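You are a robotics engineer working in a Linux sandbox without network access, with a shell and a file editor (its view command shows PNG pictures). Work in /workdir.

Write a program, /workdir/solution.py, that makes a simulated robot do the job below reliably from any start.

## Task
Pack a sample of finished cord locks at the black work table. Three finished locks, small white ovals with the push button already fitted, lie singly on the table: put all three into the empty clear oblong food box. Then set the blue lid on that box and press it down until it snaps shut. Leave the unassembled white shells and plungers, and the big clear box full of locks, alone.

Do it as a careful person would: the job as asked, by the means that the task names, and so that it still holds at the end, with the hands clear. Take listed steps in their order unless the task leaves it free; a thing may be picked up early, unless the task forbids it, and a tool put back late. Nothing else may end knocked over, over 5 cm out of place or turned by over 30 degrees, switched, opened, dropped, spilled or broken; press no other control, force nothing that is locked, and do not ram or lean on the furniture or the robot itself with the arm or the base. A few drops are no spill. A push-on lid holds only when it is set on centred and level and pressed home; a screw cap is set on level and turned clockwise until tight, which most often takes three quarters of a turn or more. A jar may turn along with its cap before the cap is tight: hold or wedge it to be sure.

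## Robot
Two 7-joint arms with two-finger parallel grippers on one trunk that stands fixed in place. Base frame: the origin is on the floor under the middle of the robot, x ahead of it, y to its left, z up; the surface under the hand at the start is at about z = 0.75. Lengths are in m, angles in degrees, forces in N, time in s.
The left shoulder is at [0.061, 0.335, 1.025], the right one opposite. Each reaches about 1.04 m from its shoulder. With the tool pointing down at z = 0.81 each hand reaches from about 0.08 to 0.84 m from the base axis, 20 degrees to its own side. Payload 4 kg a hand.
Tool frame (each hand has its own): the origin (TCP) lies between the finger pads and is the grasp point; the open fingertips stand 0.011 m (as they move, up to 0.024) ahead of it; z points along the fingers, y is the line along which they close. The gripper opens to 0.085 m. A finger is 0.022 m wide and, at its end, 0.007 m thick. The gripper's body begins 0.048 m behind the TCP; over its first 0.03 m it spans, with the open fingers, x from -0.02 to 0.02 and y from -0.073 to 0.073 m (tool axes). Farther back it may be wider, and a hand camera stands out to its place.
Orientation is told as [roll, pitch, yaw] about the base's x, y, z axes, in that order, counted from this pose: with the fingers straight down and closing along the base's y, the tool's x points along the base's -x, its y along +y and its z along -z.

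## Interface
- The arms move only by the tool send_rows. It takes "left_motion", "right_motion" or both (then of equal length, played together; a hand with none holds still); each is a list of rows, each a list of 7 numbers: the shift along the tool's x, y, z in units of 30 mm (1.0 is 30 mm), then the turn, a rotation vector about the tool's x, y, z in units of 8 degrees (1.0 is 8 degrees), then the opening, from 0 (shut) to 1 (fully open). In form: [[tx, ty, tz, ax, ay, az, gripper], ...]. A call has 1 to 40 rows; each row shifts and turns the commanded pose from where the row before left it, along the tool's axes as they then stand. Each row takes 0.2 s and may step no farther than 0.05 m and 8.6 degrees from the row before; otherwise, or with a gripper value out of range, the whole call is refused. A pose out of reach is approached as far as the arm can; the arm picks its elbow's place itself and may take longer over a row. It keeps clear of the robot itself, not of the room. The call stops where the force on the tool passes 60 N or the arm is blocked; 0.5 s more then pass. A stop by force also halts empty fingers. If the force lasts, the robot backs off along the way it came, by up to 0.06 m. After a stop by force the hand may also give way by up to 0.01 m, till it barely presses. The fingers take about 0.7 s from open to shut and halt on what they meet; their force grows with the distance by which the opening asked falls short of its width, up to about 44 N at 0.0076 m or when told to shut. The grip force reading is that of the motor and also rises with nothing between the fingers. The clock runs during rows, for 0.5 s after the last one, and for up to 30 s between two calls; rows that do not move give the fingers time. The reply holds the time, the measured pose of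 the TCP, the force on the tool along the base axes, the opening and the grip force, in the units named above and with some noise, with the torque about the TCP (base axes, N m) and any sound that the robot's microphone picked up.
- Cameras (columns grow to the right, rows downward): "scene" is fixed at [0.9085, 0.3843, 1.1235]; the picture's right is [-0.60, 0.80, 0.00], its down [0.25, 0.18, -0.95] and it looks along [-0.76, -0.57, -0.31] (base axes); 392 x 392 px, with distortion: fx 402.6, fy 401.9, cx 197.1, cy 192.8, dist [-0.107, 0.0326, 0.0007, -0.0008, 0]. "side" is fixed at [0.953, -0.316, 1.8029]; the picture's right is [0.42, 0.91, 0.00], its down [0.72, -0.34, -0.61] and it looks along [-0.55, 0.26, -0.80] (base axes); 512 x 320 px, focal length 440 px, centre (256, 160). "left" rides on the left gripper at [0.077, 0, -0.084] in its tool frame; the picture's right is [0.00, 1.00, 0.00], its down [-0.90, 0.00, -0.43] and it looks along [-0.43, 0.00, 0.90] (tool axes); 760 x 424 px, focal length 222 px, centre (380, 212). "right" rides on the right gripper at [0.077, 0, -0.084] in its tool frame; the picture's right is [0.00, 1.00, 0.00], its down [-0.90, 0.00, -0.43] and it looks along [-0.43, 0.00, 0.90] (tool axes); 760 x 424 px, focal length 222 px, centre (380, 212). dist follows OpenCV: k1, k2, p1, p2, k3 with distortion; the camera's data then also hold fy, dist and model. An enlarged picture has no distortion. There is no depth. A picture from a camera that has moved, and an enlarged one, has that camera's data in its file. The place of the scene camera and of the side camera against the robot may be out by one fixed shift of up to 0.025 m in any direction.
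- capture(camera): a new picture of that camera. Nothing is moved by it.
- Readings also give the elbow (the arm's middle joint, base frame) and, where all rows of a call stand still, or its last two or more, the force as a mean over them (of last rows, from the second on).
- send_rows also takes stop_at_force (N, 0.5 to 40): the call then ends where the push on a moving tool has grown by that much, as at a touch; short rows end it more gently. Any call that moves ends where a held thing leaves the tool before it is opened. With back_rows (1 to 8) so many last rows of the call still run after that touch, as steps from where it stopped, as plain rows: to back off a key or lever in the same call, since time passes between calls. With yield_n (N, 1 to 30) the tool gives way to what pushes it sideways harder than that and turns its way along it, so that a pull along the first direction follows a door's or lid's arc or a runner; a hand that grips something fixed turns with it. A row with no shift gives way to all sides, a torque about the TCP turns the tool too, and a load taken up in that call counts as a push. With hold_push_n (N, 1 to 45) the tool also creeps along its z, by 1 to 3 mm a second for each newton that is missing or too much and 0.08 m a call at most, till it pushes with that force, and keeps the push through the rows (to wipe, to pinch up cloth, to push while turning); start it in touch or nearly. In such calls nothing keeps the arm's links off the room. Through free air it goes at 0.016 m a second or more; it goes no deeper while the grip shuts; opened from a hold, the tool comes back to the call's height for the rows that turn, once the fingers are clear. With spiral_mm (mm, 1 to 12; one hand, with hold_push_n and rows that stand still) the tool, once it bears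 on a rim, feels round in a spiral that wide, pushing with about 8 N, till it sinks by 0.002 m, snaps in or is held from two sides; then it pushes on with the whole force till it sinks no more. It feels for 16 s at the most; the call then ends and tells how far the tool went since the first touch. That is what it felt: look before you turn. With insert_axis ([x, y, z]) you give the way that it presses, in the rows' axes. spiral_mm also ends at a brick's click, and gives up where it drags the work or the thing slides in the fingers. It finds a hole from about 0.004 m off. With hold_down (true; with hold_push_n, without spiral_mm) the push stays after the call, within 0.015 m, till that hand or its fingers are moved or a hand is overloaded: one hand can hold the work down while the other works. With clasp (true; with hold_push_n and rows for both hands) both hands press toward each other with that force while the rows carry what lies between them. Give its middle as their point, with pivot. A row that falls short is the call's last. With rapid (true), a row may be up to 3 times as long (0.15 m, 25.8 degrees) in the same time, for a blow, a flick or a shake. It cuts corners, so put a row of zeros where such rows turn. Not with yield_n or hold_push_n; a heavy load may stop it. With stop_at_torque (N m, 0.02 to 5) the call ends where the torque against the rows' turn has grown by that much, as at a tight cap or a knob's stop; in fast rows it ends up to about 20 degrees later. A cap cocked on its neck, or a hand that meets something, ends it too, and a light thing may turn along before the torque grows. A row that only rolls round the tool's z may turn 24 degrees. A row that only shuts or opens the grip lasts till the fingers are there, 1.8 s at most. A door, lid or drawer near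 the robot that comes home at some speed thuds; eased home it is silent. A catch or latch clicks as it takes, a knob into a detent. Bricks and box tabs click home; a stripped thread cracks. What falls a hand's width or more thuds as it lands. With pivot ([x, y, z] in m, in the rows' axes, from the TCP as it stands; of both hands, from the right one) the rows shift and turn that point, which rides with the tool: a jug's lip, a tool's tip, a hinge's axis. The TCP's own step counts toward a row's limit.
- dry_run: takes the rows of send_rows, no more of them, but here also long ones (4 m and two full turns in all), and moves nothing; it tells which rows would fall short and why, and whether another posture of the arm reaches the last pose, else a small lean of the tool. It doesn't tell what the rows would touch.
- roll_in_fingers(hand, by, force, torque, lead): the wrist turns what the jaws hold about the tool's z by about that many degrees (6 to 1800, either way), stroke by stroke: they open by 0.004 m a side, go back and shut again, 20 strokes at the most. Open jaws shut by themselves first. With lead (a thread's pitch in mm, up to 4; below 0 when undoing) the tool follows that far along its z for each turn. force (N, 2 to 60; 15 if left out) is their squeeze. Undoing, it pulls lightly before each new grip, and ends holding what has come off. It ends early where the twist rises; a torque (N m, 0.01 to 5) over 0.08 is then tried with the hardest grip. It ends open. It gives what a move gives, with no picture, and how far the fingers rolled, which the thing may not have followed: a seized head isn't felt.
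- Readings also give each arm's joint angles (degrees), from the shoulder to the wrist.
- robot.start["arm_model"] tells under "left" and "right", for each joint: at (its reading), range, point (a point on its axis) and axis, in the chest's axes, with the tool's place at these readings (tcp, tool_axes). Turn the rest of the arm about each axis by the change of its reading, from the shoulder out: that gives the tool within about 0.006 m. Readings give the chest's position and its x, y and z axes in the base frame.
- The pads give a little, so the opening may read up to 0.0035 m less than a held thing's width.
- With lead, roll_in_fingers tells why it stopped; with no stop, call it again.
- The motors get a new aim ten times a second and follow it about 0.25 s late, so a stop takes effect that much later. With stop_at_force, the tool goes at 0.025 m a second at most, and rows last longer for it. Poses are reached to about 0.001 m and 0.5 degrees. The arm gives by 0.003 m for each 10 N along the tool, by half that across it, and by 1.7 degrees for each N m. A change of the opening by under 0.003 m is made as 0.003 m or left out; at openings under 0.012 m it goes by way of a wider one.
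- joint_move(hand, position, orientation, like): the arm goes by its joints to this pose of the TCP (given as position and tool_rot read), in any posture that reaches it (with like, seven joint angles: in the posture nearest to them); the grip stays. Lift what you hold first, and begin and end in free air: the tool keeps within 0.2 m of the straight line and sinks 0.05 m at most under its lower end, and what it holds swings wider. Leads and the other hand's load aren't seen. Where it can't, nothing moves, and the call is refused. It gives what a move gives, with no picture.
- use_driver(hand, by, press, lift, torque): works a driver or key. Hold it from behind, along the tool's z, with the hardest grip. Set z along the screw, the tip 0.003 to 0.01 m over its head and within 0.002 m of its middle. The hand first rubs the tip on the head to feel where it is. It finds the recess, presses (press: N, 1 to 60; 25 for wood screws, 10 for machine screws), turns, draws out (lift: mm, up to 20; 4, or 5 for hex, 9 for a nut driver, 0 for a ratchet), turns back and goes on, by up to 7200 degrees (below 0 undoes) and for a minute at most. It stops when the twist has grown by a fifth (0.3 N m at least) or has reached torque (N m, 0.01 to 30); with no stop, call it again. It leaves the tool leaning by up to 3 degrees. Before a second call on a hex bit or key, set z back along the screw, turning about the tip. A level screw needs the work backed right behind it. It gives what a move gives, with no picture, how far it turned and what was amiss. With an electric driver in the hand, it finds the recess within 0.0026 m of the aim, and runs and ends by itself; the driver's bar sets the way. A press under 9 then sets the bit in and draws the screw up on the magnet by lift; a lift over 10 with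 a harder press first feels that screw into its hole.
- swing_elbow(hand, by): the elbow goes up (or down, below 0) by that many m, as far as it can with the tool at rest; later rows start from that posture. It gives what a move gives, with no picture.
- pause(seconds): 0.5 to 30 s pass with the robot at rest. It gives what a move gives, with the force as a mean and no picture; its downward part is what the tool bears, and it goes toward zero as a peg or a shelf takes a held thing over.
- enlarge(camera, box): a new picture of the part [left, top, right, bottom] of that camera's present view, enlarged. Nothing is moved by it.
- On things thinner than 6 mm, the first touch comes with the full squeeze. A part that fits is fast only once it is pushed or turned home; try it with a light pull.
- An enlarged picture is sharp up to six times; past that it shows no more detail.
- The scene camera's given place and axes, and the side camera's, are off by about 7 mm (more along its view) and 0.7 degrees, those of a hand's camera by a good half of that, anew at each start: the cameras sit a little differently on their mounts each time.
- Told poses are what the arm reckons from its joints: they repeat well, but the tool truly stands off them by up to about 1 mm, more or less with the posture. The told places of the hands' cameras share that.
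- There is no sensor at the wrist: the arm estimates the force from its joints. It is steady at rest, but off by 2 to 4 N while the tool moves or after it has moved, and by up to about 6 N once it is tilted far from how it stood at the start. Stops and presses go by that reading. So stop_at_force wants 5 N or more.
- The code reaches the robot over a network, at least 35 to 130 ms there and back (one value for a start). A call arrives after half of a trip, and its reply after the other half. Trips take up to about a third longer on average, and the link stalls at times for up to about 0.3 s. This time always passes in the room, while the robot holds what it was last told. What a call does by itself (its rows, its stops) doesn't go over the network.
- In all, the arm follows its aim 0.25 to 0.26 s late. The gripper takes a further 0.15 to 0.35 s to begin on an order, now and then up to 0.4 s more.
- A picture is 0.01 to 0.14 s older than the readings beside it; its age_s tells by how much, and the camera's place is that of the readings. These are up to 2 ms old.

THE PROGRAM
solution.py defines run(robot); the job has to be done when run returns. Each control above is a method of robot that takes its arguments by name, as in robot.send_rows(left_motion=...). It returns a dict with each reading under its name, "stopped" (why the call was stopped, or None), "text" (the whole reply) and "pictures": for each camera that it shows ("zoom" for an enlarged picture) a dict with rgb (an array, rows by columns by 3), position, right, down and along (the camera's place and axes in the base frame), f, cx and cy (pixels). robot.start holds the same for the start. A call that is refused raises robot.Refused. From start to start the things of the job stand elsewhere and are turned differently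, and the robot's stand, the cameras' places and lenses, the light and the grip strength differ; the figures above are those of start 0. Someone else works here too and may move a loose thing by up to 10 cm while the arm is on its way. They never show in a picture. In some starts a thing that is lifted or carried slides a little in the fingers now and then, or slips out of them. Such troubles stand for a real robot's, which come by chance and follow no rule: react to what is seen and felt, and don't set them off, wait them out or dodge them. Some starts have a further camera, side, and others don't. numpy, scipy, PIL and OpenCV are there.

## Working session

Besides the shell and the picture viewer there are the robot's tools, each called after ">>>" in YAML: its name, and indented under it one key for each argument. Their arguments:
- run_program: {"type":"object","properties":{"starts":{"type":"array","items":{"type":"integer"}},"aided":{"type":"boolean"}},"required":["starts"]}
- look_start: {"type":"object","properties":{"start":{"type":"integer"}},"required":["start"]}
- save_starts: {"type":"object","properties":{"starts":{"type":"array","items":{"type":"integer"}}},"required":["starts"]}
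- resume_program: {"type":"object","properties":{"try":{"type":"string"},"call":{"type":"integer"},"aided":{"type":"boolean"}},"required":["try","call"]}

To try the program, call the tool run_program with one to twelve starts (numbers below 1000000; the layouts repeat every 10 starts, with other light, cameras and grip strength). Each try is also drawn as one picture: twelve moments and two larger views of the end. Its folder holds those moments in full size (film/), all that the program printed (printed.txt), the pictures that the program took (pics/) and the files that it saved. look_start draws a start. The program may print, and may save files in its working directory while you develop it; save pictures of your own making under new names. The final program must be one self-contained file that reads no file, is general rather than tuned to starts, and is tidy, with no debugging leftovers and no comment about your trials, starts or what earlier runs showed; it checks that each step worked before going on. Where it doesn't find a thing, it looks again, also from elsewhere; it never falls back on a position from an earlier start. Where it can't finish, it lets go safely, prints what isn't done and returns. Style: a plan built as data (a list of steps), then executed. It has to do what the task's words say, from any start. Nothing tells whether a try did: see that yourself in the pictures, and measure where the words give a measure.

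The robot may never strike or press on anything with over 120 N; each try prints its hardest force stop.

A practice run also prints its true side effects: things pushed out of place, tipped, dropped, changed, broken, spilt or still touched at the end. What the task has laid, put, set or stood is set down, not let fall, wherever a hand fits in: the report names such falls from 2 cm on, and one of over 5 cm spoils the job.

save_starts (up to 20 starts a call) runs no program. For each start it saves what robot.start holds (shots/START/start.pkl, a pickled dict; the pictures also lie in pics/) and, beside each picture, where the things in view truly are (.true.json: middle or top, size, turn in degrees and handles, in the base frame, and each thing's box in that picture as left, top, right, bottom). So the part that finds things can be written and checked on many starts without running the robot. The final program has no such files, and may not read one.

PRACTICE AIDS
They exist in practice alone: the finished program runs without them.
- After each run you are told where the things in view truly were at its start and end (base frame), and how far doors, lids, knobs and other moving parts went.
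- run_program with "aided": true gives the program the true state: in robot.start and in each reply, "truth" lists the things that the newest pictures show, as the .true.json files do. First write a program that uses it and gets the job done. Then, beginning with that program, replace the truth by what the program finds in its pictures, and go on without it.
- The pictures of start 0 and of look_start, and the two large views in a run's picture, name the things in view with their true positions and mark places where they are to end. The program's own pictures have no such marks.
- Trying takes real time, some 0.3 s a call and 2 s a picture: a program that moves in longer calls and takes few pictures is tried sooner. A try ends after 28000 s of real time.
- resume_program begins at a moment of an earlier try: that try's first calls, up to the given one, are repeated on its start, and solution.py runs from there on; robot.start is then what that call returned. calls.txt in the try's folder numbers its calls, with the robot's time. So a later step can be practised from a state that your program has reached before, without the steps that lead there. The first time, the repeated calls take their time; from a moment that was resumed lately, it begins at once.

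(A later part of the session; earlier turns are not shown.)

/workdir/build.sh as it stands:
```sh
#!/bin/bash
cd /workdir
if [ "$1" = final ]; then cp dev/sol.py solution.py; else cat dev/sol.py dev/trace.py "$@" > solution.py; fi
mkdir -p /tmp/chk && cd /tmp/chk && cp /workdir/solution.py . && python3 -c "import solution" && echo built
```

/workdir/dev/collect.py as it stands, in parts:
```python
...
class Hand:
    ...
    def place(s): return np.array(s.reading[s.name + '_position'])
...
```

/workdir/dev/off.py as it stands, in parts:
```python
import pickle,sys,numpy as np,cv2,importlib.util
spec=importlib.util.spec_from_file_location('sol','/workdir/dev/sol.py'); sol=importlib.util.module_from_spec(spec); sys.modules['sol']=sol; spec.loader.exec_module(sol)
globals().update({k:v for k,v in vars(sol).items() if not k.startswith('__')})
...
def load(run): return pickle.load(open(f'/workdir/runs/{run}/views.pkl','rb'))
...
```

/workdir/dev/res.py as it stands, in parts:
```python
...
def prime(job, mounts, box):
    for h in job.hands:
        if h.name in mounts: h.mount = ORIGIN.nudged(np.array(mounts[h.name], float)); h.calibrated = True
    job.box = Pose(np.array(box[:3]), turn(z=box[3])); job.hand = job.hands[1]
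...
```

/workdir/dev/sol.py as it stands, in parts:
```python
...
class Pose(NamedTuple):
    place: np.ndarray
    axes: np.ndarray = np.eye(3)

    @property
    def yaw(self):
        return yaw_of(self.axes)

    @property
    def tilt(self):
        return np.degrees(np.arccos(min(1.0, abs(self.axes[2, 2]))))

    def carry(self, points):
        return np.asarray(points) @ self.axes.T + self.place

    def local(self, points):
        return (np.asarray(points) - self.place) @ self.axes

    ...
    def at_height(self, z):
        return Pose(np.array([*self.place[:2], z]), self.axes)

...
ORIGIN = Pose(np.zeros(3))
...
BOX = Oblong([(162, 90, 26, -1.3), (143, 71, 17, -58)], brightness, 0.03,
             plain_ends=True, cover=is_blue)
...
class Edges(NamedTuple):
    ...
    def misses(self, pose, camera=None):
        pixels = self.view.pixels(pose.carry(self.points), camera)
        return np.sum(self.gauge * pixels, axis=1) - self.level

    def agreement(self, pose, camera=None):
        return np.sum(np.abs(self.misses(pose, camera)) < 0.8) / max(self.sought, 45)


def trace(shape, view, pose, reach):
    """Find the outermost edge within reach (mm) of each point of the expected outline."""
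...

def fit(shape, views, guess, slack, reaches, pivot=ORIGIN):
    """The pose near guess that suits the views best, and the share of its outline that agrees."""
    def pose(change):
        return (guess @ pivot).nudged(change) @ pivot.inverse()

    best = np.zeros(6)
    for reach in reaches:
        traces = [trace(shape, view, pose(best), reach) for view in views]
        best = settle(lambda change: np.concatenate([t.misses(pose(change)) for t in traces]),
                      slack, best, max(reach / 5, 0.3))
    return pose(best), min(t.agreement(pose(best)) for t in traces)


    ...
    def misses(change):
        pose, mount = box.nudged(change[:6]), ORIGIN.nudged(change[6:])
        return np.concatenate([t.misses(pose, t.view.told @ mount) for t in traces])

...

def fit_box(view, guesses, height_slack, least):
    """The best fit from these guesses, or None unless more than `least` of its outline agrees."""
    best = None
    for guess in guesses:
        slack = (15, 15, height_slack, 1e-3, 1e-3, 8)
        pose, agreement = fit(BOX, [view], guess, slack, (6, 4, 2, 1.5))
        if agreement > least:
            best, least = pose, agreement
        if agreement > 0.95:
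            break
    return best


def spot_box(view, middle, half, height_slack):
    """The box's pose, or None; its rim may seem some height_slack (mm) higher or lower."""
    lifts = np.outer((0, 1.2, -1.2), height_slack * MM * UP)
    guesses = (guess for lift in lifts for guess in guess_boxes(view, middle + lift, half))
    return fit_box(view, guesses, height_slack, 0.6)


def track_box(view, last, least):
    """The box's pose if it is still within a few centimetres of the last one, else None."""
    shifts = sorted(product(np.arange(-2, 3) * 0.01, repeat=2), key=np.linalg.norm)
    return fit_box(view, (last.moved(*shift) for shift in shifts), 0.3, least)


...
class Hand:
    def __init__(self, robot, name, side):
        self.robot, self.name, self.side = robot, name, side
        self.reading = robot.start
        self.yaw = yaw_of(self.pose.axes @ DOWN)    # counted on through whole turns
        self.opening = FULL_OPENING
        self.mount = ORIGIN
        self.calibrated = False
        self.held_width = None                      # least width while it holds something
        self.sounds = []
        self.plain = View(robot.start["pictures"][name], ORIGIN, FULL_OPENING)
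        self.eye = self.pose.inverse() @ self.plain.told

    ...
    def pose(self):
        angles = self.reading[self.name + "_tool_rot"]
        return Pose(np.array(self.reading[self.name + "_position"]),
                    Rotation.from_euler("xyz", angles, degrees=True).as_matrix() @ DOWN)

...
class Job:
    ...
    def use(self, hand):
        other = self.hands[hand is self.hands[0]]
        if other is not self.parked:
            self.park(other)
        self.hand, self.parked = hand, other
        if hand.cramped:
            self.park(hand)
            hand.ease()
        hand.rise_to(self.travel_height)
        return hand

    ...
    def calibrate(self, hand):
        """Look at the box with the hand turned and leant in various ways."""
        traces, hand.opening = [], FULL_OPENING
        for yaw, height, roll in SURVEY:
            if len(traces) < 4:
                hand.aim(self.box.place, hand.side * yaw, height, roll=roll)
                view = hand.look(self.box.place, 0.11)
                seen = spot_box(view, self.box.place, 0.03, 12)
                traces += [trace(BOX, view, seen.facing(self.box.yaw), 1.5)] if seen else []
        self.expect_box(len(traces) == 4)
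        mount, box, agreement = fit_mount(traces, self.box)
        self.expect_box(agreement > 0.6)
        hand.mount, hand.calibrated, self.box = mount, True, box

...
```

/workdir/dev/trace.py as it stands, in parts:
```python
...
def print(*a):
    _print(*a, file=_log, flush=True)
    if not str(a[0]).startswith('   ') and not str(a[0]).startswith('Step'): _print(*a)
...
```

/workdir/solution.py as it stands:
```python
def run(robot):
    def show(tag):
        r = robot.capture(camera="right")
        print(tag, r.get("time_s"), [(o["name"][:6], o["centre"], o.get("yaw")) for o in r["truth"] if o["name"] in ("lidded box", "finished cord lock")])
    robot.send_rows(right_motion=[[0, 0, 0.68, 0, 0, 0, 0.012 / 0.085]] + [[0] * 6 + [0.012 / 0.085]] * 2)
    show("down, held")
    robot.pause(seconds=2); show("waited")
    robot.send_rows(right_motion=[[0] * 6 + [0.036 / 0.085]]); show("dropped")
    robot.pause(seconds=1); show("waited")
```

```bash
cd /workdir/dev && python3 - <<'EOF'
import pickle,numpy as np,collections
R=pickle.load(open('/tmp/wide.pkl','rb'))
def ev(score,least,name):
    c=collections.Counter()
    for run,t,vis,cands in R:
        best=max(cands,key=score,default=None)
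        r='none' if not best or score(best)<=least else 'ok' if best['ok'] else 'FALSE'
        c[('vis' if vis>0.8 else 'part' if vis>0.4 else 'hid',r)]+=1
    print(name,sorted(c.items()))
ev(lambda c:c['n08']/max(c['sought'],45),.6,'current')
for fl in (70,90,110):
    ev(lambda c:c['n08']/max(c['sought'],fl),.6,'floor%d'%fl)
    ev(lambda c:c['npx']/max(c['sought'],fl),.6,'px floor%d'%fl)
    ev(lambda c:c['npx']/max(c['sought'],fl),.65,'px floor%d .65'%fl)
F=[(c['npx']/max(c['sought'],90),c['n08']/max(c['sought'],90),c['sought'],r[0],r[1]) for r in R for c in r[3] if not c['ok']]
print(sorted(F)[-8:])
T=[(round(c['npx']/max(c['sought'],90),2),round(c['n08']/max(c['sought'],90),2),c['sought'],r[0],r[1]) for r in R for c in r[3] if c['ok'] and r[2]>.8]
print(sorted(T)[:12])
EOF
```

```text
current [(('hid', 'FALSE'), 4), (('hid', 'none'), 111), (('part', 'FALSE'), 1), (('part', 'none'), 10), (('part', 'ok'), 126), (('vis', 'FALSE'), 1), (('vis', 'none'), 7), (('vis', 'ok'), 139)]
floor70 [(('hid', 'none'), 115), (('part', 'none'), 11), (('part', 'ok'), 126), (('vis', 'none'), 7), (('vis', 'ok'), 140)]
px floor70 [(('hid', 'none'), 115), (('part', 'none'), 11), (('part', 'ok'), 126), (('vis', 'none'), 3), (('vis', 'ok'), 144)]
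px floor70 .65 [(('hid', 'none'), 115), (('part', 'none'), 11), (('part', 'ok'), 126), (('vis', 'none'), 5), (('vis', 'ok'), 142)]
floor90 [(('hid', 'none'), 115), (('part', 'none'), 13), (('part', 'ok'), 124), (('vis', 'none'), 7), (('vis', 'ok'), 140)]
px floor90 [(('hid', 'none'), 115), (('part', 'none'), 13), (('part', 'ok'), 124), (('vis', 'none'), 3), (('vis', 'ok'), 144)]
px floor90 .65 [(('hid', 'none'), 115), (('part', 'none'), 18), (('part', 'ok'), 119), (('vis', 'none'), 5), (('vis', 'ok'), 142)]
floor110 [(('hid', 'none'), 115), (('part', 'none'), 104), (('part', 'ok'), 33), (('vis', 'none'), 7), (('vis', 'ok'), 140)]
px floor110 [(('hid', 'none'), 115), (('part', 'none'), 95), (('part', 'ok'), 42), (('vis', 'none'), 3), (('vis', 'ok'), 144)]
px floor110 .65 [(('hid', 'none'), 115), (('part', 'none'), 109), (('part', 'ok'), 28), (('vis', 'none'), 5), (('vis', 'ok'), 142)]
[(0.5555555555555556, 0.5555555555555556, 99, '025_start24', 148.5), (0.5670103092783505, 0.5567010309278351, 97, '040_start63', 190.8), (0.5833333333333334, 0.5757575757575758, 132, '040_start66', 27.7), (0.5984848484848485, 0.5909090909090909, 132, '028_start48', 35.6), (0.6111111111111112, 0.6, 87, '027_start30', 402.2), (0.6111111111111112, 0.6, 87, '027_start30', 528.2), (0.6111111111111112, 0.6, 89, '040_start68', 164.6), (0.6111111111111112, 0.6111111111111112, 85, '029_start30', 218.8)]
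[(0.52, 0.5, 132, '040_start64', 145.8), (0.54, 0.53, 132, '028_start47', 186.2), (0.6, 0.43, 129, '040_start63', 238.4), (0.61, 0.54, 132, '040_start64', 183.0), (0.64, 0.53, 132, '028_start47', 200.9), (0.66, 0.64, 132, '028_start44', 133.0), (0.7, 0.58, 132, '028_start47', 175.6), (0.71, 0.61, 132, '028_start47', 33.3), (0.72, 0.65, 132, '028_start41', 152.2), (0.75, 0.7, 132, '027_start30', 187.4), (0.75, 0.73, 132, '027_start30', 539.3), (0.75, 0.74, 114, '040_start65', 178.9)]
```

```bash
cd /workdir && python3 - <<'EOF'
s=open('dev/sol.py').read()
def rep(a,b):
    global s
    assert s.count(a)==1,(s.count(a),a)
    s=s.replace(a,b)
rep("""    def agreement(self, pose, camera=None):
        return np.sum(np.abs(self.misses(pose, camera)) < 0.8) / max(self.sought, 45)
""","""    def agreement(self, pose, camera=None, fewest=45):
        \"\"\"The share of the points in view that lie where they should; too few count for less.\"\"\"
        return np.sum(np.abs(self.misses(pose, camera)) < 0.8) / max(self.sought, fewest)
""")
rep("def fit(shape, views, guess, slack, reaches, pivot=ORIGIN):","def fit(shape, views, guess, slack, reaches, pivot=ORIGIN, fewest=45):")
rep("min(t.agreement(pose(best)) for t in traces)","min(t.agreement(pose(best), fewest=fewest) for t in traces)")
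rep("def fit_box(view, guesses, height_slack, least):","def fit_box(view, guesses, height_slack, least, fewest):")
rep("fit(BOX, [view], guess, slack, (6, 4, 2, 1.5))","fit(BOX, [view], guess, slack, (6, 4, 2, 1.5), fewest=fewest)")
rep("return fit_box(view, guesses, height_slack, 0.6)","return fit_box(view, guesses, height_slack, 0.6, fewest=90)")
rep("for shift in shifts), 0.3, least)","for shift in shifts), 0.3, least, fewest=45)")
open('dev/sol.py','w').write(s)
EOF
grep -B60 "does not show" runs/040_start65/trace.txt | cut -c1-170 | awk '/fit box/{printf "%s ", $4; next} {print}' | tail -30; n=$(grep -n "does not show" runs/040_start65/trace.txt | cut -d: -f1); head -$n runs/040_start65/trace.txt | tail -150 | cut -c1-170 | awk '/fit box/{printf "%s ", $4; next} {print}' | tail -22
```

```text
0.20 0.30 0.82 0.20 0.30 0.85 0.20 0.29     t181.7 r n4 [0.4715, -0.01, 0.8717] [-5.9, 0.0, -100.5] F [0.6, 0.6, 0.6] w 0.0239   
0.66 0.65 0.29 0.65 0.68 0.26 0.68 0.68 0.60 0.41 0.26 0.27 0.34 0.22 0.55 0.23 0.29 0.21 0.27 0.03 0.35 0.07 0.22 0.01 0.17     t184.1 r n3 [0.4762, -0.018, 0.8721] [-6.4, 0.1, -99.9] F [-0.5, 2.3, 0.1] w 0.0239   
0.65 0.48 0.67 0.34 0.65 0.41 0.23 0.69 0.31 0.44 0.24 0.25 0.36 0.39 0.22 0.17 0.18 0.24 0.22 0.59 0.12 0.20 0.19 0.03 0.07   Setback: the box does not show clearly.
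    t141.4 l n6 [0.5038, -0.0182, 0.8727] [-6.1, 0.2, 79.6] F [1.1, -1.0, -1.9] w 0.0316   
    t142.8 l n4 [0.4943, 0.0224, 0.9281] [-0.1, 0.1, 79.7] F [-0.8, -2.1, -1.6] w 0.0316   
1.00    box [ 0.4849 -0.0284  0.8129] yaw 169.7 roll -0.0 pitch 0.0 [('lidded b', [0.485, -0.029, 0.78], 170.0, 0)]
   packed [[-0.018, -0.015, -0.053], [0.002, 0.02, -0.053]] [('finished', [0.506, -0.018, 0.758], 169.0, 90), ('finished', [0.418, -0.179, 0.754], 91.0, 90), ('finished',
Step: put lock 3 of 3 into the box.
    t148.2 l n14 [0.3299, 0.4201, 1.0536] [0.1, -0.1, 45.0] F [0.4, -0.4, -0.8] w 0.0316   
    t150.7 r n10 [0.535, -0.2065, 1.0077] [0.1, -0.3, -30.0] F [-0.6, 0.4, -0.5] w 0.0853   
    t155.4 r n6 [0.4655, -0.2024, 0.8834] [-0.3, 0.4, -25.0] F [1.3, 1.3, 1.5] w 0.0853   
   lock [ 0.4176 -0.1795  0.7559] yaw 0.0 roll 0.0 pitch 0.0 grasp yaw 0 entry [0.     0.     0.0201] [('finished', [0.506, -0.018, 0.758], 169.0, 90), ('finished', [0.41
    t158.1 r n6 [0.4175, -0.1804, 0.8722] [-0.1, -0.2, -0.1] F [0.0, -0.1, 1.1] w 0.0375   
    t163.8 r n26 [0.418, -0.1786, 0.7766] [-0.1, -0.2, -0.1] F [0.8, 0.3, 2.5] w 0.0375 {'stop_at_force': 6.0}  
   felt 1.2 mm short t 163.8 [ 0.418  -0.1786  0.7766] [0.8, 0.3, 2.5]
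    t165.4 r n3 [0.4181, -0.1787, 0.7767] [0.2, 0.2, -0.1] F [0.4, 1.6, 1.2] w 0.0239   
   grip 0.012 -> 0.0239 26.7 [0.4, 1.6, 1.2]
    t167.3 r n7 [0.4165, -0.1798, 0.8732] [0.2, -0.2, 0.2] F [0.2, 0.3, -0.8] w 0.0239   
    t171.0 r n16 [0.4719, -0.0109, 0.8714] [-5.9, 0.0, -100.0] F [-0.5, -0.8, 0.3] w 0.0239   
0.72 0.70 0.27 0.67 0.68 0.43 0.67 0.68 0.52 0.41 0.27 0.26 0.31 0.18 0.52 0.24 0.36 0.20 0.19 0.03 0.36 0.11 0.21 0.01 0.12     t173.6 r n4 [0.479, -0.0126, 0.9413] [-5.9, 0.0, -100.5] F [1.2, 1.3, 0.7] w 0.0239   
0.80 0.27 0.29 0.83 0.25 0.29 0.86 0.20 0.30     t176.4 r n4 [0.4712, -0.0102, 0.8715] [-5.9, 0.0, -100.5] F [0.6, 0.2, 0.5] w 0.0239   
0.67 0.67 0.24 0.64 0.68 0.26 0.65 0.68 0.59 0.45 0.29 0.27 0.32 0.20 0.49 0.25 0.36 0.17 0.27 0.03 0.35 0.06 0.19 0.01 0.16     t178.9 r n4 [0.4789, -0.0113, 0.9417] [-5.9, 0.0, -100.5] F [-1.4, 0.7, 0.0] w 0.0239   
0.85 0.20 0.30 0.82 0.20 0.30 0.85 0.20 0.29     t181.7 r n4 [0.4715, -0.01, 0.8717] [-5.9, 0.0, -100.5] F [0.6, 0.6, 0.6] w 0.0239   
0.66 0.65 0.29 0.65 0.68 0.26 0.68 0.68 0.60 0.41 0.26 0.27 0.34 0.22 0.55 0.23 0.29 0.21 0.27 0.03 0.35 0.07 0.22 0.01 0.17     t184.1 r n3 [0.4762, -0.018, 0.8721] [-6.4, 0.1, -99.9] F [-0.5, 2.3, 0.1] w 0.0239   
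0.65 0.48 0.67 0.34 0.65 0.41 0.23 0.69 0.31 0.44 0.24 0.25 0.36 0.39 0.22 0.17 0.18 0.24 0.22 0.59 0.12 0.20 0.19 0.03 0.07   Setback: the box does not show clearly.
```

```bash
cd /workdir && grep -h "calib" runs/040_start65/trace.txt | cut -c1-200; echo; grep -H "calib" runs/03[5-9]*/trace.txt runs/040*/trace.txt | awk '{print $1,$3,$0}' | sed -E 's/.*runs\/([^/]*)\/trace.txt: +calib ([a-z]+) .*box \[ *([-0-9.]+) +([-0-9.]+) +([-0-9.]+) *\].*/\1 \2 \5/' | tr '\n' ';'; sed -n '/calib left/q;p' runs/040_start65/trace.txt | tail -24 | cut -c1-130
```

```text
   calib right [ 3.7176  5.8838 -6.6172] [ 0.0105 -0.1505  0.393 ] box [ 0.4852 -0.0286  0.8113] yaw 169.6 roll -0.0 pitch -0.0 [('lidded b', [0.485, -0.029, 0.78], 170.0, 0)]
   calib left [ 1.6962  0.73   -0.6453] [0.4187 0.1597 0.3501] box [ 0.4848 -0.0286  0.813 ] yaw 169.7 roll -0.0 pitch 0.0 [('lidded b', [0.485, -0.029, 0.78], 170.0, 0)]

035_start102 right 0.8102;035_start102 left 0.8116;035_start107 right 0.8101;035_start107 left 0.8116;035_start108 right 0.8103;035_start108 left 0.8114;038_start62 right 0.811;038_start62 left 0.8116;038_start67 right 0.8109;038_start67 left 0.811;038_start72 right 0.811;038_start72 left 0.8112;038_start77 right 0.811;038_start77 left 0.8113;038_start82 right 0.8106;038_start82 left 0.8115;039_start62 right 0.8111;039_start62 left 0.8113;039_start67 right 0.8108;039_start67 left 0.8112;039_start72 right 0.8106;039_start72 left 0.8113;039_start77 right 0.811;039_start77 left 0.8113;039_start82 right 0.8104;039_start82 left 0.8112;039_start92 right 0.811;039_start92 left 0.8114;040_start60 right 0.8108;040_start60 left 0.8107;040_start61 right 0.8106;040_start61 left 0.811;040_start63 right 0.8115;040_start63 left 0.8109;040_start64 right 0.8105;040_start64 left 0.8123;040_start65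 right 0.8113;040_start65 left 0.813;040_start66 right 0.8107;040_start66 left 0.8111;040_start68 right 0.8103;040_start68 left 0.8115;040_start69 right 0.8104;040_start69 left 0.8107;   grip 0.012 -> 0.0239 26.7 [0.8, -0.6, 1.4]
    t78.6 r n7 [0.4896, -0.1796, 0.8708] [-0.1, 0.1, 0.3] F [0.1, 0.7, 0.2] w 0.0357   
  DROPPED lock
    t80.3 r n3 [0.4896, -0.1796, 0.8708] [-0.1, 0.1, 0.3] F [0.1, 0.6, 0.2] w 0.0115   
  Setback: it slipped out of the fingers.
    t81.9 r n3 [0.4896, -0.1796, 0.8708] [-0.1, 0.1, 0.3] F [0.0, 0.6, 0.2] w 0.0236   
   grip 0.024 -> 0.0236 0.2 [0.0, 0.6, 0.2]
    t87.8 r n27 [0.4326, -0.0285, 0.9283] [-0.2, 0.1, 179.9] F [0.1, 0.2, -0.8] w 0.0236   
     fit box 1 1.00
   box [ 0.4853 -0.0286  0.811 ] yaw 169.6 roll -0.0 pitch -0.0 [('lidded b', [0.485, -0.029, 0.78], 170.0, 0)]
   packed [[0.002, 0.02, -0.053]] [('finished', [0.63, 0.08, 0.754], 90.0, 90), ('finished', [0.418, -0.179, 0.754], 91.0, 90), ('
    t93.5 r n15 [0.4853, -0.082, 0.9274] [0.2, -0.3, -89.6] F [0.3, 1.0, -0.8] w 0.0236   
     fit box 1 1.00
   box [ 0.4852 -0.0287  0.811 ] yaw 169.6 roll -0.0 pitch 0.0 [('lidded b', [0.485, -0.029, 0.78], 170.0, 0)]
   packed [[0.002, 0.02, -0.053]] [('finished', [0.63, 0.08, 0.754], 90.0, 90), ('finished', [0.418, -0.179, 0.754], 91.0, 90), ('
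    t98.9 r n12 [0.3309, -0.4197, 1.0499] [-0.2, 0.2, -44.9] F [-0.2, 0.3, 1.6] w 0.0236   
    t104.0 l n22 [0.4345, -0.0374, 0.9745] [-0.3, -0.1, -170.0] F [0.7, -0.9, 0.1] w 0.0853   
     fit box 1 1.00
    t107.8 l n15 [0.5078, 0.0282, 0.9332] [-22.2, 0.1, 99.7] F [2.1, -1.0, -2.1] w 0.0853   
     fit box 1 1.00
    t110.2 l n8 [0.4454, 0.0173, 0.9325] [21.9, 0.0, 100.2] F [2.2, -0.5, 0.6] w 0.0853   
     fit box 1 1.00
    t113.9 l n14 [0.5342, -0.0112, 0.9766] [0.0, 0.1, 20.0] F [1.0, -1.0, -1.1] w 0.0853   
     fit box 1 1.00
```

```bash
cd /workdir && grep -n "calibrated" dev/sol.py && python3 - <<'EOF'
s=open('dev/sol.py').read()
def rep(a,b):
    global s
    assert s.count(a)==1,(s.count(a),a)
    s=s.replace(a,b)
rep("""        self.calibrated = False
""","""        self.rim_height = None                      # of the box, as the calibrated camera sees it
""")
rep("""    @property
    def cramped(self):""","""    @property
    def calibrated(self):
        return self.rim_height is not None

    @property
    def cramped(self):""")
rep("""        if hand.cramped:
""","""        if hand.calibrated:
            self.box = self.box.at_height(hand.rim_height)
        if hand.cramped:
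""")
rep("hand.mount, hand.calibrated, self.box = mount, True, box","hand.mount, hand.rim_height, self.box = mount, box.place[2], box")
open('dev/sol.py','w').write(s)
s=open('dev/res.py').read()
s=s.replace("h.calibrated = True","h.rim_height = box[2]")
open('dev/res.py','w').write(s)
EOF
awk 'length>100' dev/sol.py; echo "_LID_DROPS, _LOCK_DROPS, _SEED = 2, 2, 5" > dev/cfg.py; ./build.sh dev/cfg.py dev/drop.py
```

```text
516:        self.calibrated = False
713:        """A hand that reaches all these places well, with its camera calibrated."""
719:        if not hand.calibrated:
760:            height_slack = 2 if self.hand.calibrated else 12
783:        hand.mount, hand.calibrated, self.box = mount, True, box
816:        if not hand.calibrated:
built
```

>>> run_program:
  starts: [60,63,65,62,67,64]
  aided: true

```text
start 60: the program ran to its end; ended at 345 s after 174 calls; force stops 0; side effects: none; picture: runs/048_start60/film.png
truly, at the start (base frame, m): finished cord lock middle [0.58, 0.03, 0.754], turned 90.0 degrees; lidded box middle [0.381, -0.09, 0.78], turned -170.0 degrees; finished cord lock middle [0.44, -0.23, 0.754], turned 90.0 degrees; finished cord lock middle [0.36, -0.21, 0.754], turned 90.0 degrees; cord lock button middle [0.447, -0.23, 0.754], slid to -0.0 (shut 0.0, open 0.004); lid middle [0.46, 0.121, 0.763], turned 90.0 degrees; cord lock button middle [0.587, 0.03, 0.754], slid to -0.0 (shut 0.0, open 0.004); cord lock button middle [0.367, -0.21, 0.754], slid to -0.0 (shut 0.0, open 0.004); bench scale tare button middle [0.584, -0.185, 0.769], slid to -0.0 (shut 0.0, open 0.002); work lamp middle [0.83, 0.011, 0.978], turned 0.0 degrees; spring stock bag middle [0.622, -0.445, 0.761]; parts scoop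 middle [0.648, -0.262, 0.771], turned -180.0 degrees; bench scale middle [0.67, -0.13, 0.759], turned -90.0 degrees; shell stock bag middle [0.619, -0.551, 0.766]
truly, at the end (base frame, m): finished cord lock middle [0.392, -0.077, 0.758], turned -173.0 degrees; lidded box middle [0.371, -0.094, 0.78], turned -171.0 degrees; finished cord lock middle [0.337, -0.119, 0.758], turned -33.0 degrees; finished cord lock middle [0.35, -0.078, 0.758], turned 5.0 degrees; lid middle [0.371, -0.094, 0.809], turned -171.0 degrees; spring stock bag middle [0.622, -0.445, 0.761]; cord lock button middle [0.333, -0.125, 0.758], slid to -0.0 (shut 0.0, open 0.004); shell stock bag middle [0.619, -0.551, 0.766]; bench scale tare button middle [0.584, -0.185, 0.769], slid to -0.0 (shut 0.0, open 0.002)
truly, parts that move: cord lock button slides from 0 (shut) to 4 (open) mm: -0 at the start, -0 to -0 on the way, -0 at the end; bench scale tare button slides from 0 (shut) to 2 (open) mm: -0 at the start, -0 to -0 on the way, -0 at the end; work lamp switch slides from 0 (shut) to 2 (open) mm: -0 at the start, -0 to -0 on the way, -0 at the end
  DROPPED lock
  Setback: it slipped out of the fingers.
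  DROPPED lock
  Setback: it slipped out of the fingers.
  DROPPED lid
  Setback: it slipped out of the fingers.
  DROPPED lid
  Setback: it slipped out of the fingers.
  Setback: it slipped out of the fingers.
Done: the locks are in the box and its lid has snapped shut.

start 63: the program ran to its end; ended at 435 s after 230 calls; force stops 0; side effects: none; picture: runs/048_start63/film.png
truly, at the start (base frame, m): finished cord lock middle [0.63, 0.08, 0.754], turned 90.0 degrees; lidded box middle [0.541, -0.047, 0.78], turned -95.0 degrees; finished cord lock middle [0.49, -0.18, 0.754], turned 90.0 degrees; finished cord lock middle [0.41, -0.16, 0.754], turned 90.0 degrees; lid middle [0.51, 0.171, 0.763], turned 90.0 degrees; cord lock button middle [0.637, 0.08, 0.754], slid to -0.0 (shut 0.0, open 0.004); cord lock button middle [0.417, -0.16, 0.754], slid to -0.0 (shut 0.0, open 0.004); cord lock button middle [0.497, -0.18, 0.754], slid to -0.0 (shut 0.0, open 0.004); bench scale tare button middle [0.634, -0.135, 0.769], slid to -0.0 (shut 0.0, open 0.002); work lamp middle [0.88, 0.061, 0.978], turned 0.0 degrees; bench scale middle [0.72, -0.08, 0.759], turned -90.0 degrees; parts scoop middle [0.698, -0.212, 0.771], turned -180.0 degrees
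truly, at the end (base frame, m): finished cord lock middle [0.55, -0.031, 0.758], turned -96.0 degrees; lidded box middle [0.532, -0.049, 0.78], turned -96.0 degrees; finished cord lock middle [0.527, -0.075, 0.758], turned 77.0 degrees; finished cord lock middle [0.521, -0.028, 0.758], turned 91.0 degrees; spring stock bag middle [0.672, -0.395, 0.761]
truly, parts that move: cord lock button slides from 0 (shut) to 4 (open) mm: -0 at the start, -0 to -0 on the way, -0 at the end; bench scale tare button slides from 0 (shut) to 2 (open) mm: -0 at the start, -0 to -0 on the way, -0 at the end; work lamp switch slides from 0 (shut) to 2 (open) mm: -0 at the start, -0 to -0 on the way, -0 at the end
  DROPPED lock
  Setback: it slipped out of the fingers.
  DROPPED lock
  Setback: it slipped out of the fingers.
  Setback: it slipped out of the fingers.
  Setback: it slipped out of the fingers.
  DROPPED lid
  Setback: it slipped out of the fingers.
  DROPPED lid
  Setback: it slipped out of the fingers.
  Setback: the fingers missed the lid's ridge.
  Setback: it slipped out of the fingers.
Done: the locks are in the box and its lid has snapped shut.

start 65: the program ran to its end; ended at 282 s after 147 calls; force stops 0; side effects: none; picture: runs/048_start65/film.png
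truly, at the start (base frame, m): finished cord lock middle [0.63, 0.08, 0.754], turned 90.0 degrees; lidded box middle [0.485, -0.029, 0.78], turned 170.0 degrees; finished cord lock middle [0.49, -0.18, 0.754], turned 90.0 degrees; finished cord lock middle [0.41, -0.16, 0.754], turned 90.0 degrees; lid middle [0.51, 0.17, 0.763], turned 90.0 degrees; cord lock button middle [0.637, 0.08, 0.754], slid to -0.0 (shut 0.0, open 0.004); cord lock button middle [0.417, -0.16, 0.754], slid to -0.0 (shut 0.0, open 0.004); cord lock button middle [0.497, -0.18, 0.754], slid to -0.0 (shut 0.0, open 0.004); bench scale tare button middle [0.634, -0.135, 0.769], slid to -0.0 (shut 0.0, open 0.002); bench scale middle [0.72, -0.08, 0.759], turned -90.0 degrees
truly, at the end (base frame, m): finished cord lock middle [0.463, -0.019, 0.758], turned 171.0 degrees; lidded box middle [0.48, -0.037, 0.78], turned 170.0 degrees; finished cord lock middle [0.495, -0.057, 0.758], turned -24.0 degrees; finished cord lock middle [0.502, -0.022, 0.758], turned 147.0 degrees; spring stock bag middle [0.672, -0.395, 0.761]
truly, parts that move: cord lock button slides from 0 (shut) to 4 (open) mm: -0 at the start, -0 to 0.3 on the way, -0 at the end; bench scale tare button slides from 0 (shut) to 2 (open) mm: -0 at the start, -0 to -0 on the way, -0 at the end; work lamp switch slides from 0 (shut) to 2 (open) mm: -0 at the start, -0 to -0 on the way, -0 at the end
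  DROPPED lock
  Setback: it slipped out of the fingers.
  DROPPED lock
  Setback: it slipped out of the fingers.
  DROPPED lid
  Setback: it slipped out of the fingers.
  DROPPED lid
  Setback: it slipped out of the fingers.
Done: the locks are in the box and its lid has snapped shut.

start 62: the program ran to its end; ended at 328 s after 166 calls; force stops 0; side effects: none; picture: runs/048_start62/film.png
truly, at the start (base frame, m): finished cord lock middle [0.63, 0.13, 0.754], turned 90.0 degrees; lidded box middle [0.498, -0.001, 0.78], turned -92.0 degrees; finished cord lock middle [0.49, -0.13, 0.754], turned 90.0 degrees; finished cord lock middle [0.41, -0.11, 0.754], turned 90.0 degrees; cord lock button middle [0.497, -0.13, 0.754], slid to -0.0 (shut 0.0, open 0.004); cord lock button middle [0.417, -0.11, 0.754], slid to -0.0 (shut 0.0, open 0.004); bench scale tare button middle [0.634, -0.085, 0.769], slid to -0.0 (shut 0.0, open 0.002); parts scoop middle [0.698, -0.162, 0.771], turned -180.0 degrees; spring stock bag middle [0.672, -0.345, 0.761]; lid middle [0.51, 0.221, 0.763], turned 90.0 degrees; bench scale middle [0.72, -0.03, 0.759], turned -90.0 degrees; shell stock bag middle [0.669, -0.451, 0.766]; clear cup middle [0.805, -0.365, 0.785], turned 90.0 degrees; purple cord bag middle [0.876, -0.217, 0.785]; cord lock button middle [0.637, 0.13, 0.754], slid to -0.0 (shut 0.0, open 0.004); long lilac cord middle [0.874, -0.217, 0.778]
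truly, at the end (base frame, m): finished cord lock middle [0.495, 0.024, 0.758], turned -85.0 degrees; lidded box middle [0.507, 0.004, 0.78], turned -92.0 degrees; finished cord lock middle [0.516, -0.013, 0.758], turned 103.0 degrees; finished cord lock middle [0.524, 0.023, 0.758], turned 85.0 degrees; shell stock bag middle [0.669, -0.451, 0.766]
truly, parts that move: cord lock button slides from 0 (shut) to 4 (open) mm: -0 at the start, -0 to -0 on the way, -0 at the end; bench scale tare button slides from 0 (shut) to 2 (open) mm: -0 at the start, -0 to -0 on the way, -0 at the end; work lamp switch slides from 0 (shut) to 2 (open) mm: -0 at the start, -0 to -0 on the way, -0 at the end
  DROPPED lock
  Setback: it slipped out of the fingers.
  DROPPED lock
  Setback: it slipped out of the fingers.
  DROPPED lid
  Setback: it slipped out of the fingers.
  DROPPED lid
  Setback: it slipped out of the fingers.
  Setback: it slipped out of the fingers.
Done: the locks are in the box and its lid has snapped shut.

start 67: the program ran to its end; ended at 357 s after 180 calls; force stops 0; side effects: none; picture: runs/048_start67/film.png
truly, at the start (base frame, m): finished cord lock middle [0.58, 0.08, 0.754], turned 90.0 degrees; lidded box middle [0.395, -0.053, 0.78], turned -170.0 degrees; finished cord lock middle [0.44, -0.18, 0.754], turned 90.0 degrees; finished cord lock middle [0.36, -0.16, 0.754], turned 90.0 degrees; lid middle [0.46, 0.171, 0.763], turned 90.0 degrees; cord lock button middle [0.447, -0.18, 0.754], slid to -0.0 (shut 0.0, open 0.004); cord lock button middle [0.367, -0.16, 0.754], slid to -0.0 (shut 0.0, open 0.004); cord lock button middle [0.587, 0.08, 0.754], slid to -0.0 (shut 0.0, open 0.004); bench scale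 tare button middle [0.584, -0.135, 0.769], slid to -0.0 (shut 0.0, open 0.002); parts scoop middle [0.648, -0.212, 0.771], turned -180.0 degrees
truly, at the end (base frame, m): finished cord lock middle [0.429, -0.067, 0.758], turned -178.0 degrees; lidded box middle [0.407, -0.051, 0.78], turned -177.0 degrees; finished cord lock middle [0.388, -0.067, 0.758], turned 165.0 degrees; finished cord lock middle [0.384, -0.034, 0.758], turned 10.0 degrees; spring stock bag middle [0.622, -0.395, 0.761]; shell stock bag middle [0.619, -0.501, 0.766]; lid middle [0.407, -0.051, 0.809], turned 3.0 degrees
truly, parts that move: cord lock button slides from 0 (shut) to 4 (open) mm: -0 at the start, -0 to -0 on the way, -0 at the end; bench scale tare button slides from 0 (shut) to 2 (open) mm: -0 at the start, -0 to -0 on the way, -0 at the end; work lamp switch slides from 0 (shut) to 2 (open) mm: -0 at the start, -0 to -0 on the way, -0 at the end
  DROPPED lock
  Setback: it slipped out of the fingers.
  DROPPED lock
  Setback: it slipped out of the fingers.
  DROPPED lid
  Setback: it slipped out of the fingers.
  Setback: it slipped out of the fingers.
  Setback: the fingers missed the lid's ridge.
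  DROPPED lid
  Setback: it slipped out of the fingers.
Done: the locks are in the box and its lid has snapped shut.

start 64: the program ran to its end; ended at 278 s after 147 calls; force stops 0; side effects: none; picture: runs/048_start64/film.png
truly, at the start (base frame, m): finished cord lock middle [0.58, 0.08, 0.754], turned 90.0 degrees; lidded box middle [0.423, -0.042, 0.78], turned 165.0 degrees; finished cord lock middle [0.44, -0.18, 0.754], turned 90.0 degrees; finished cord lock middle [0.36, -0.16, 0.754], turned 90.0 degrees; lid middle [0.46, 0.171, 0.763], turned 90.0 degrees; cord lock button middle [0.447, -0.18, 0.754], slid to -0.0 (shut 0.0, open 0.004); cord lock button middle [0.367, -0.16, 0.754], slid to -0.0 (shut 0.0, open 0.004); bench scale tare button middle [0.584, -0.135, 0.769], slid to -0.0 (shut 0.0, open 0.002); cord lock button middle [0.587, 0.08, 0.754], slid to -0.0 (shut 0.0, open 0.004); parts scoop middle [0.648, -0.212, 0.771], turned -180.0 degrees; spring stock bag middle [0.622, -0.395, 0.761]; bench scale middle [0.67, -0.08, 0.759], turned -90.0 degrees
truly, at the end (base frame, m): finished cord lock middle [0.397, -0.052, 0.758], turned 168.0 degrees; lidded box middle [0.422, -0.043, 0.78], turned 167.0 degrees; finished cord lock middle [0.448, -0.029, 0.758], turned -17.0 degrees; finished cord lock middle [0.438, -0.059, 0.758], turned -9.0 degrees; spring stock bag middle [0.622, -0.395, 0.761]; shell stock bag middle [0.619, -0.501, 0.766]
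truly, parts that move: cord lock button slides from 0 (shut) to 4 (open) mm: -0 at the start, -0 to -0 on the way, -0 at the end; bench scale tare button slides from 0 (shut) to 2 (open) mm: -0 at the start, -0 to -0 on the way, -0 at the end; work lamp switch slides from 0 (shut) to 2 (open) mm: -0 at the start, -0 to -0 on the way, -0 at the end
  DROPPED lock
  Setback: it slipped out of the fingers.
  DROPPED lock
  Setback: it slipped out of the fingers.
  DROPPED lid
  Setback: it slipped out of the fingers.
  DROPPED lid
  Setback: it slipped out of the fingers.
Done: the locks are in the box and its lid has snapped shut.
```

```bash
cd /workdir && grep -c "JOINT_MOVE" runs/048*/trace.txt; grep -H "JOINT_MOVE\|out of reach\|short by" runs/048*/trace.txt | cut -c1-260; python3 - <<'EOF'
import re,glob,numpy as np
for f in sorted(glob.glob('runs/048*/trace.txt')):
    J=np.array([eval(m) for m in re.findall(r"J (\[[^]]*\])",open(f).read())])
    print(f,J.min(0),J.max(0))
EOF
grep -B12 "missed the lid" runs/048_start63/trace.txt runs/048_start67/trace.txt | grep -v "     fit\|-    t" | cut -c20-230
```

```text
runs/048_start60/trace.txt:2
runs/048_start62/trace.txt:0
runs/048_start63/trace.txt:0
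runs/048_start64/trace.txt:0
runs/048_start65/trace.txt:0
runs/048_start67/trace.txt:0
runs/048_start60/trace.txt:    t11.8 JOINT_MOVE right [0.3296, -0.4203, 1.0496] [0.0, -0.3, -45.0] None J [-35, -2, -15, 108, 0, 74, 155]
runs/048_start60/trace.txt:    t224.4 JOINT_MOVE right [0.328, -0.4194, 1.0509] [0.2, -0.8, -45.3] None J [-41, -3, -21, 108, -1, 74, 155]
runs/048_start60/trace.txt [ -41  -31  -44   55  -57   21 -114] [ 85  67  70 129  40  93 155]
runs/048_start62/trace.txt [-26  -3 -47  50  -4   1 -60] [ 44  63  11 124  42  88 154]
runs/048_start63/trace.txt [ -44   -4  -57   40  -38  -23 -106] [ 58  64  45 130  49  94 155]
runs/048_start64/trace.txt [-100   -3 -101   61  -15   14  -72] [ 48  68   4 124  59  89 156]
runs/048_start65/trace.txt [-40  -3 -54  44 -41  32 -63] [ 53  65  23 116  48  90 155]
runs/048_start67/trace.txt [ -95   -5 -106   53   -3   30  -72] [ 58  62  40 124  54  90 154]
ace.txt-   felt 0.5 mm short t 328.8 [ 0.5796 -0.0716  0.85  ] [-0.8, -0.4, -0.2]
ace.txt-   grip 0.000 -> 0.0 34.9 [-0.8, -0.4, -0.2]
ace.txt-   grip 0.026 -> 0.0261 0.1 [-0.8, -0.5, -0.2]
ace.txt-   felt 0.8 mm short t 333.4 [ 0.5798 -0.0706  0.8499] [-0.2, -1.6, 0.0]
ace.txt-   grip 0.000 -> 0.0 35.5 [-0.2, -1.7, 0.0]
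ace.txt-   grip 0.026 -> 0.0261 0.0 [-0.2, -1.7, 0.0]
ace.txt:  Setback: the fingers missed the lid's ridge.

ace.txt-   felt 0.6 mm short t 276.6 [ 0.439  -0.0048  0.8473] [1.8, 2.5, -0.2]
ace.txt-   grip 0.000 -> 0.0 20.8 [2.5, 2.8, -0.3]
ace.txt-   grip 0.026 -> 0.0259 0.1 [2.5, 2.8, -0.4]
ace.txt-   felt 0.4 mm short t 281.4 [ 0.4395 -0.0041  0.8463] [0.9, 2.1, 0.3]
ace.txt-   grip 0.000 -> 0.0 21.1 [1.6, 1.2, -1.6]
ace.txt-   grip 0.026 -> 0.0259 0.0 [1.6, 1.1, -1.6]
ace.txt:  Setback: the fingers missed the lid's ridge.
```

```bash
cd /workdir && ./build.sh final && cp dev/sol.py dev/sol_v5.py && cmp solution.py dev/sol.py && python3 -m pyflakes solution.py 2>&1 | head
```

```text
built
python3.13: No module named pyflakes
```

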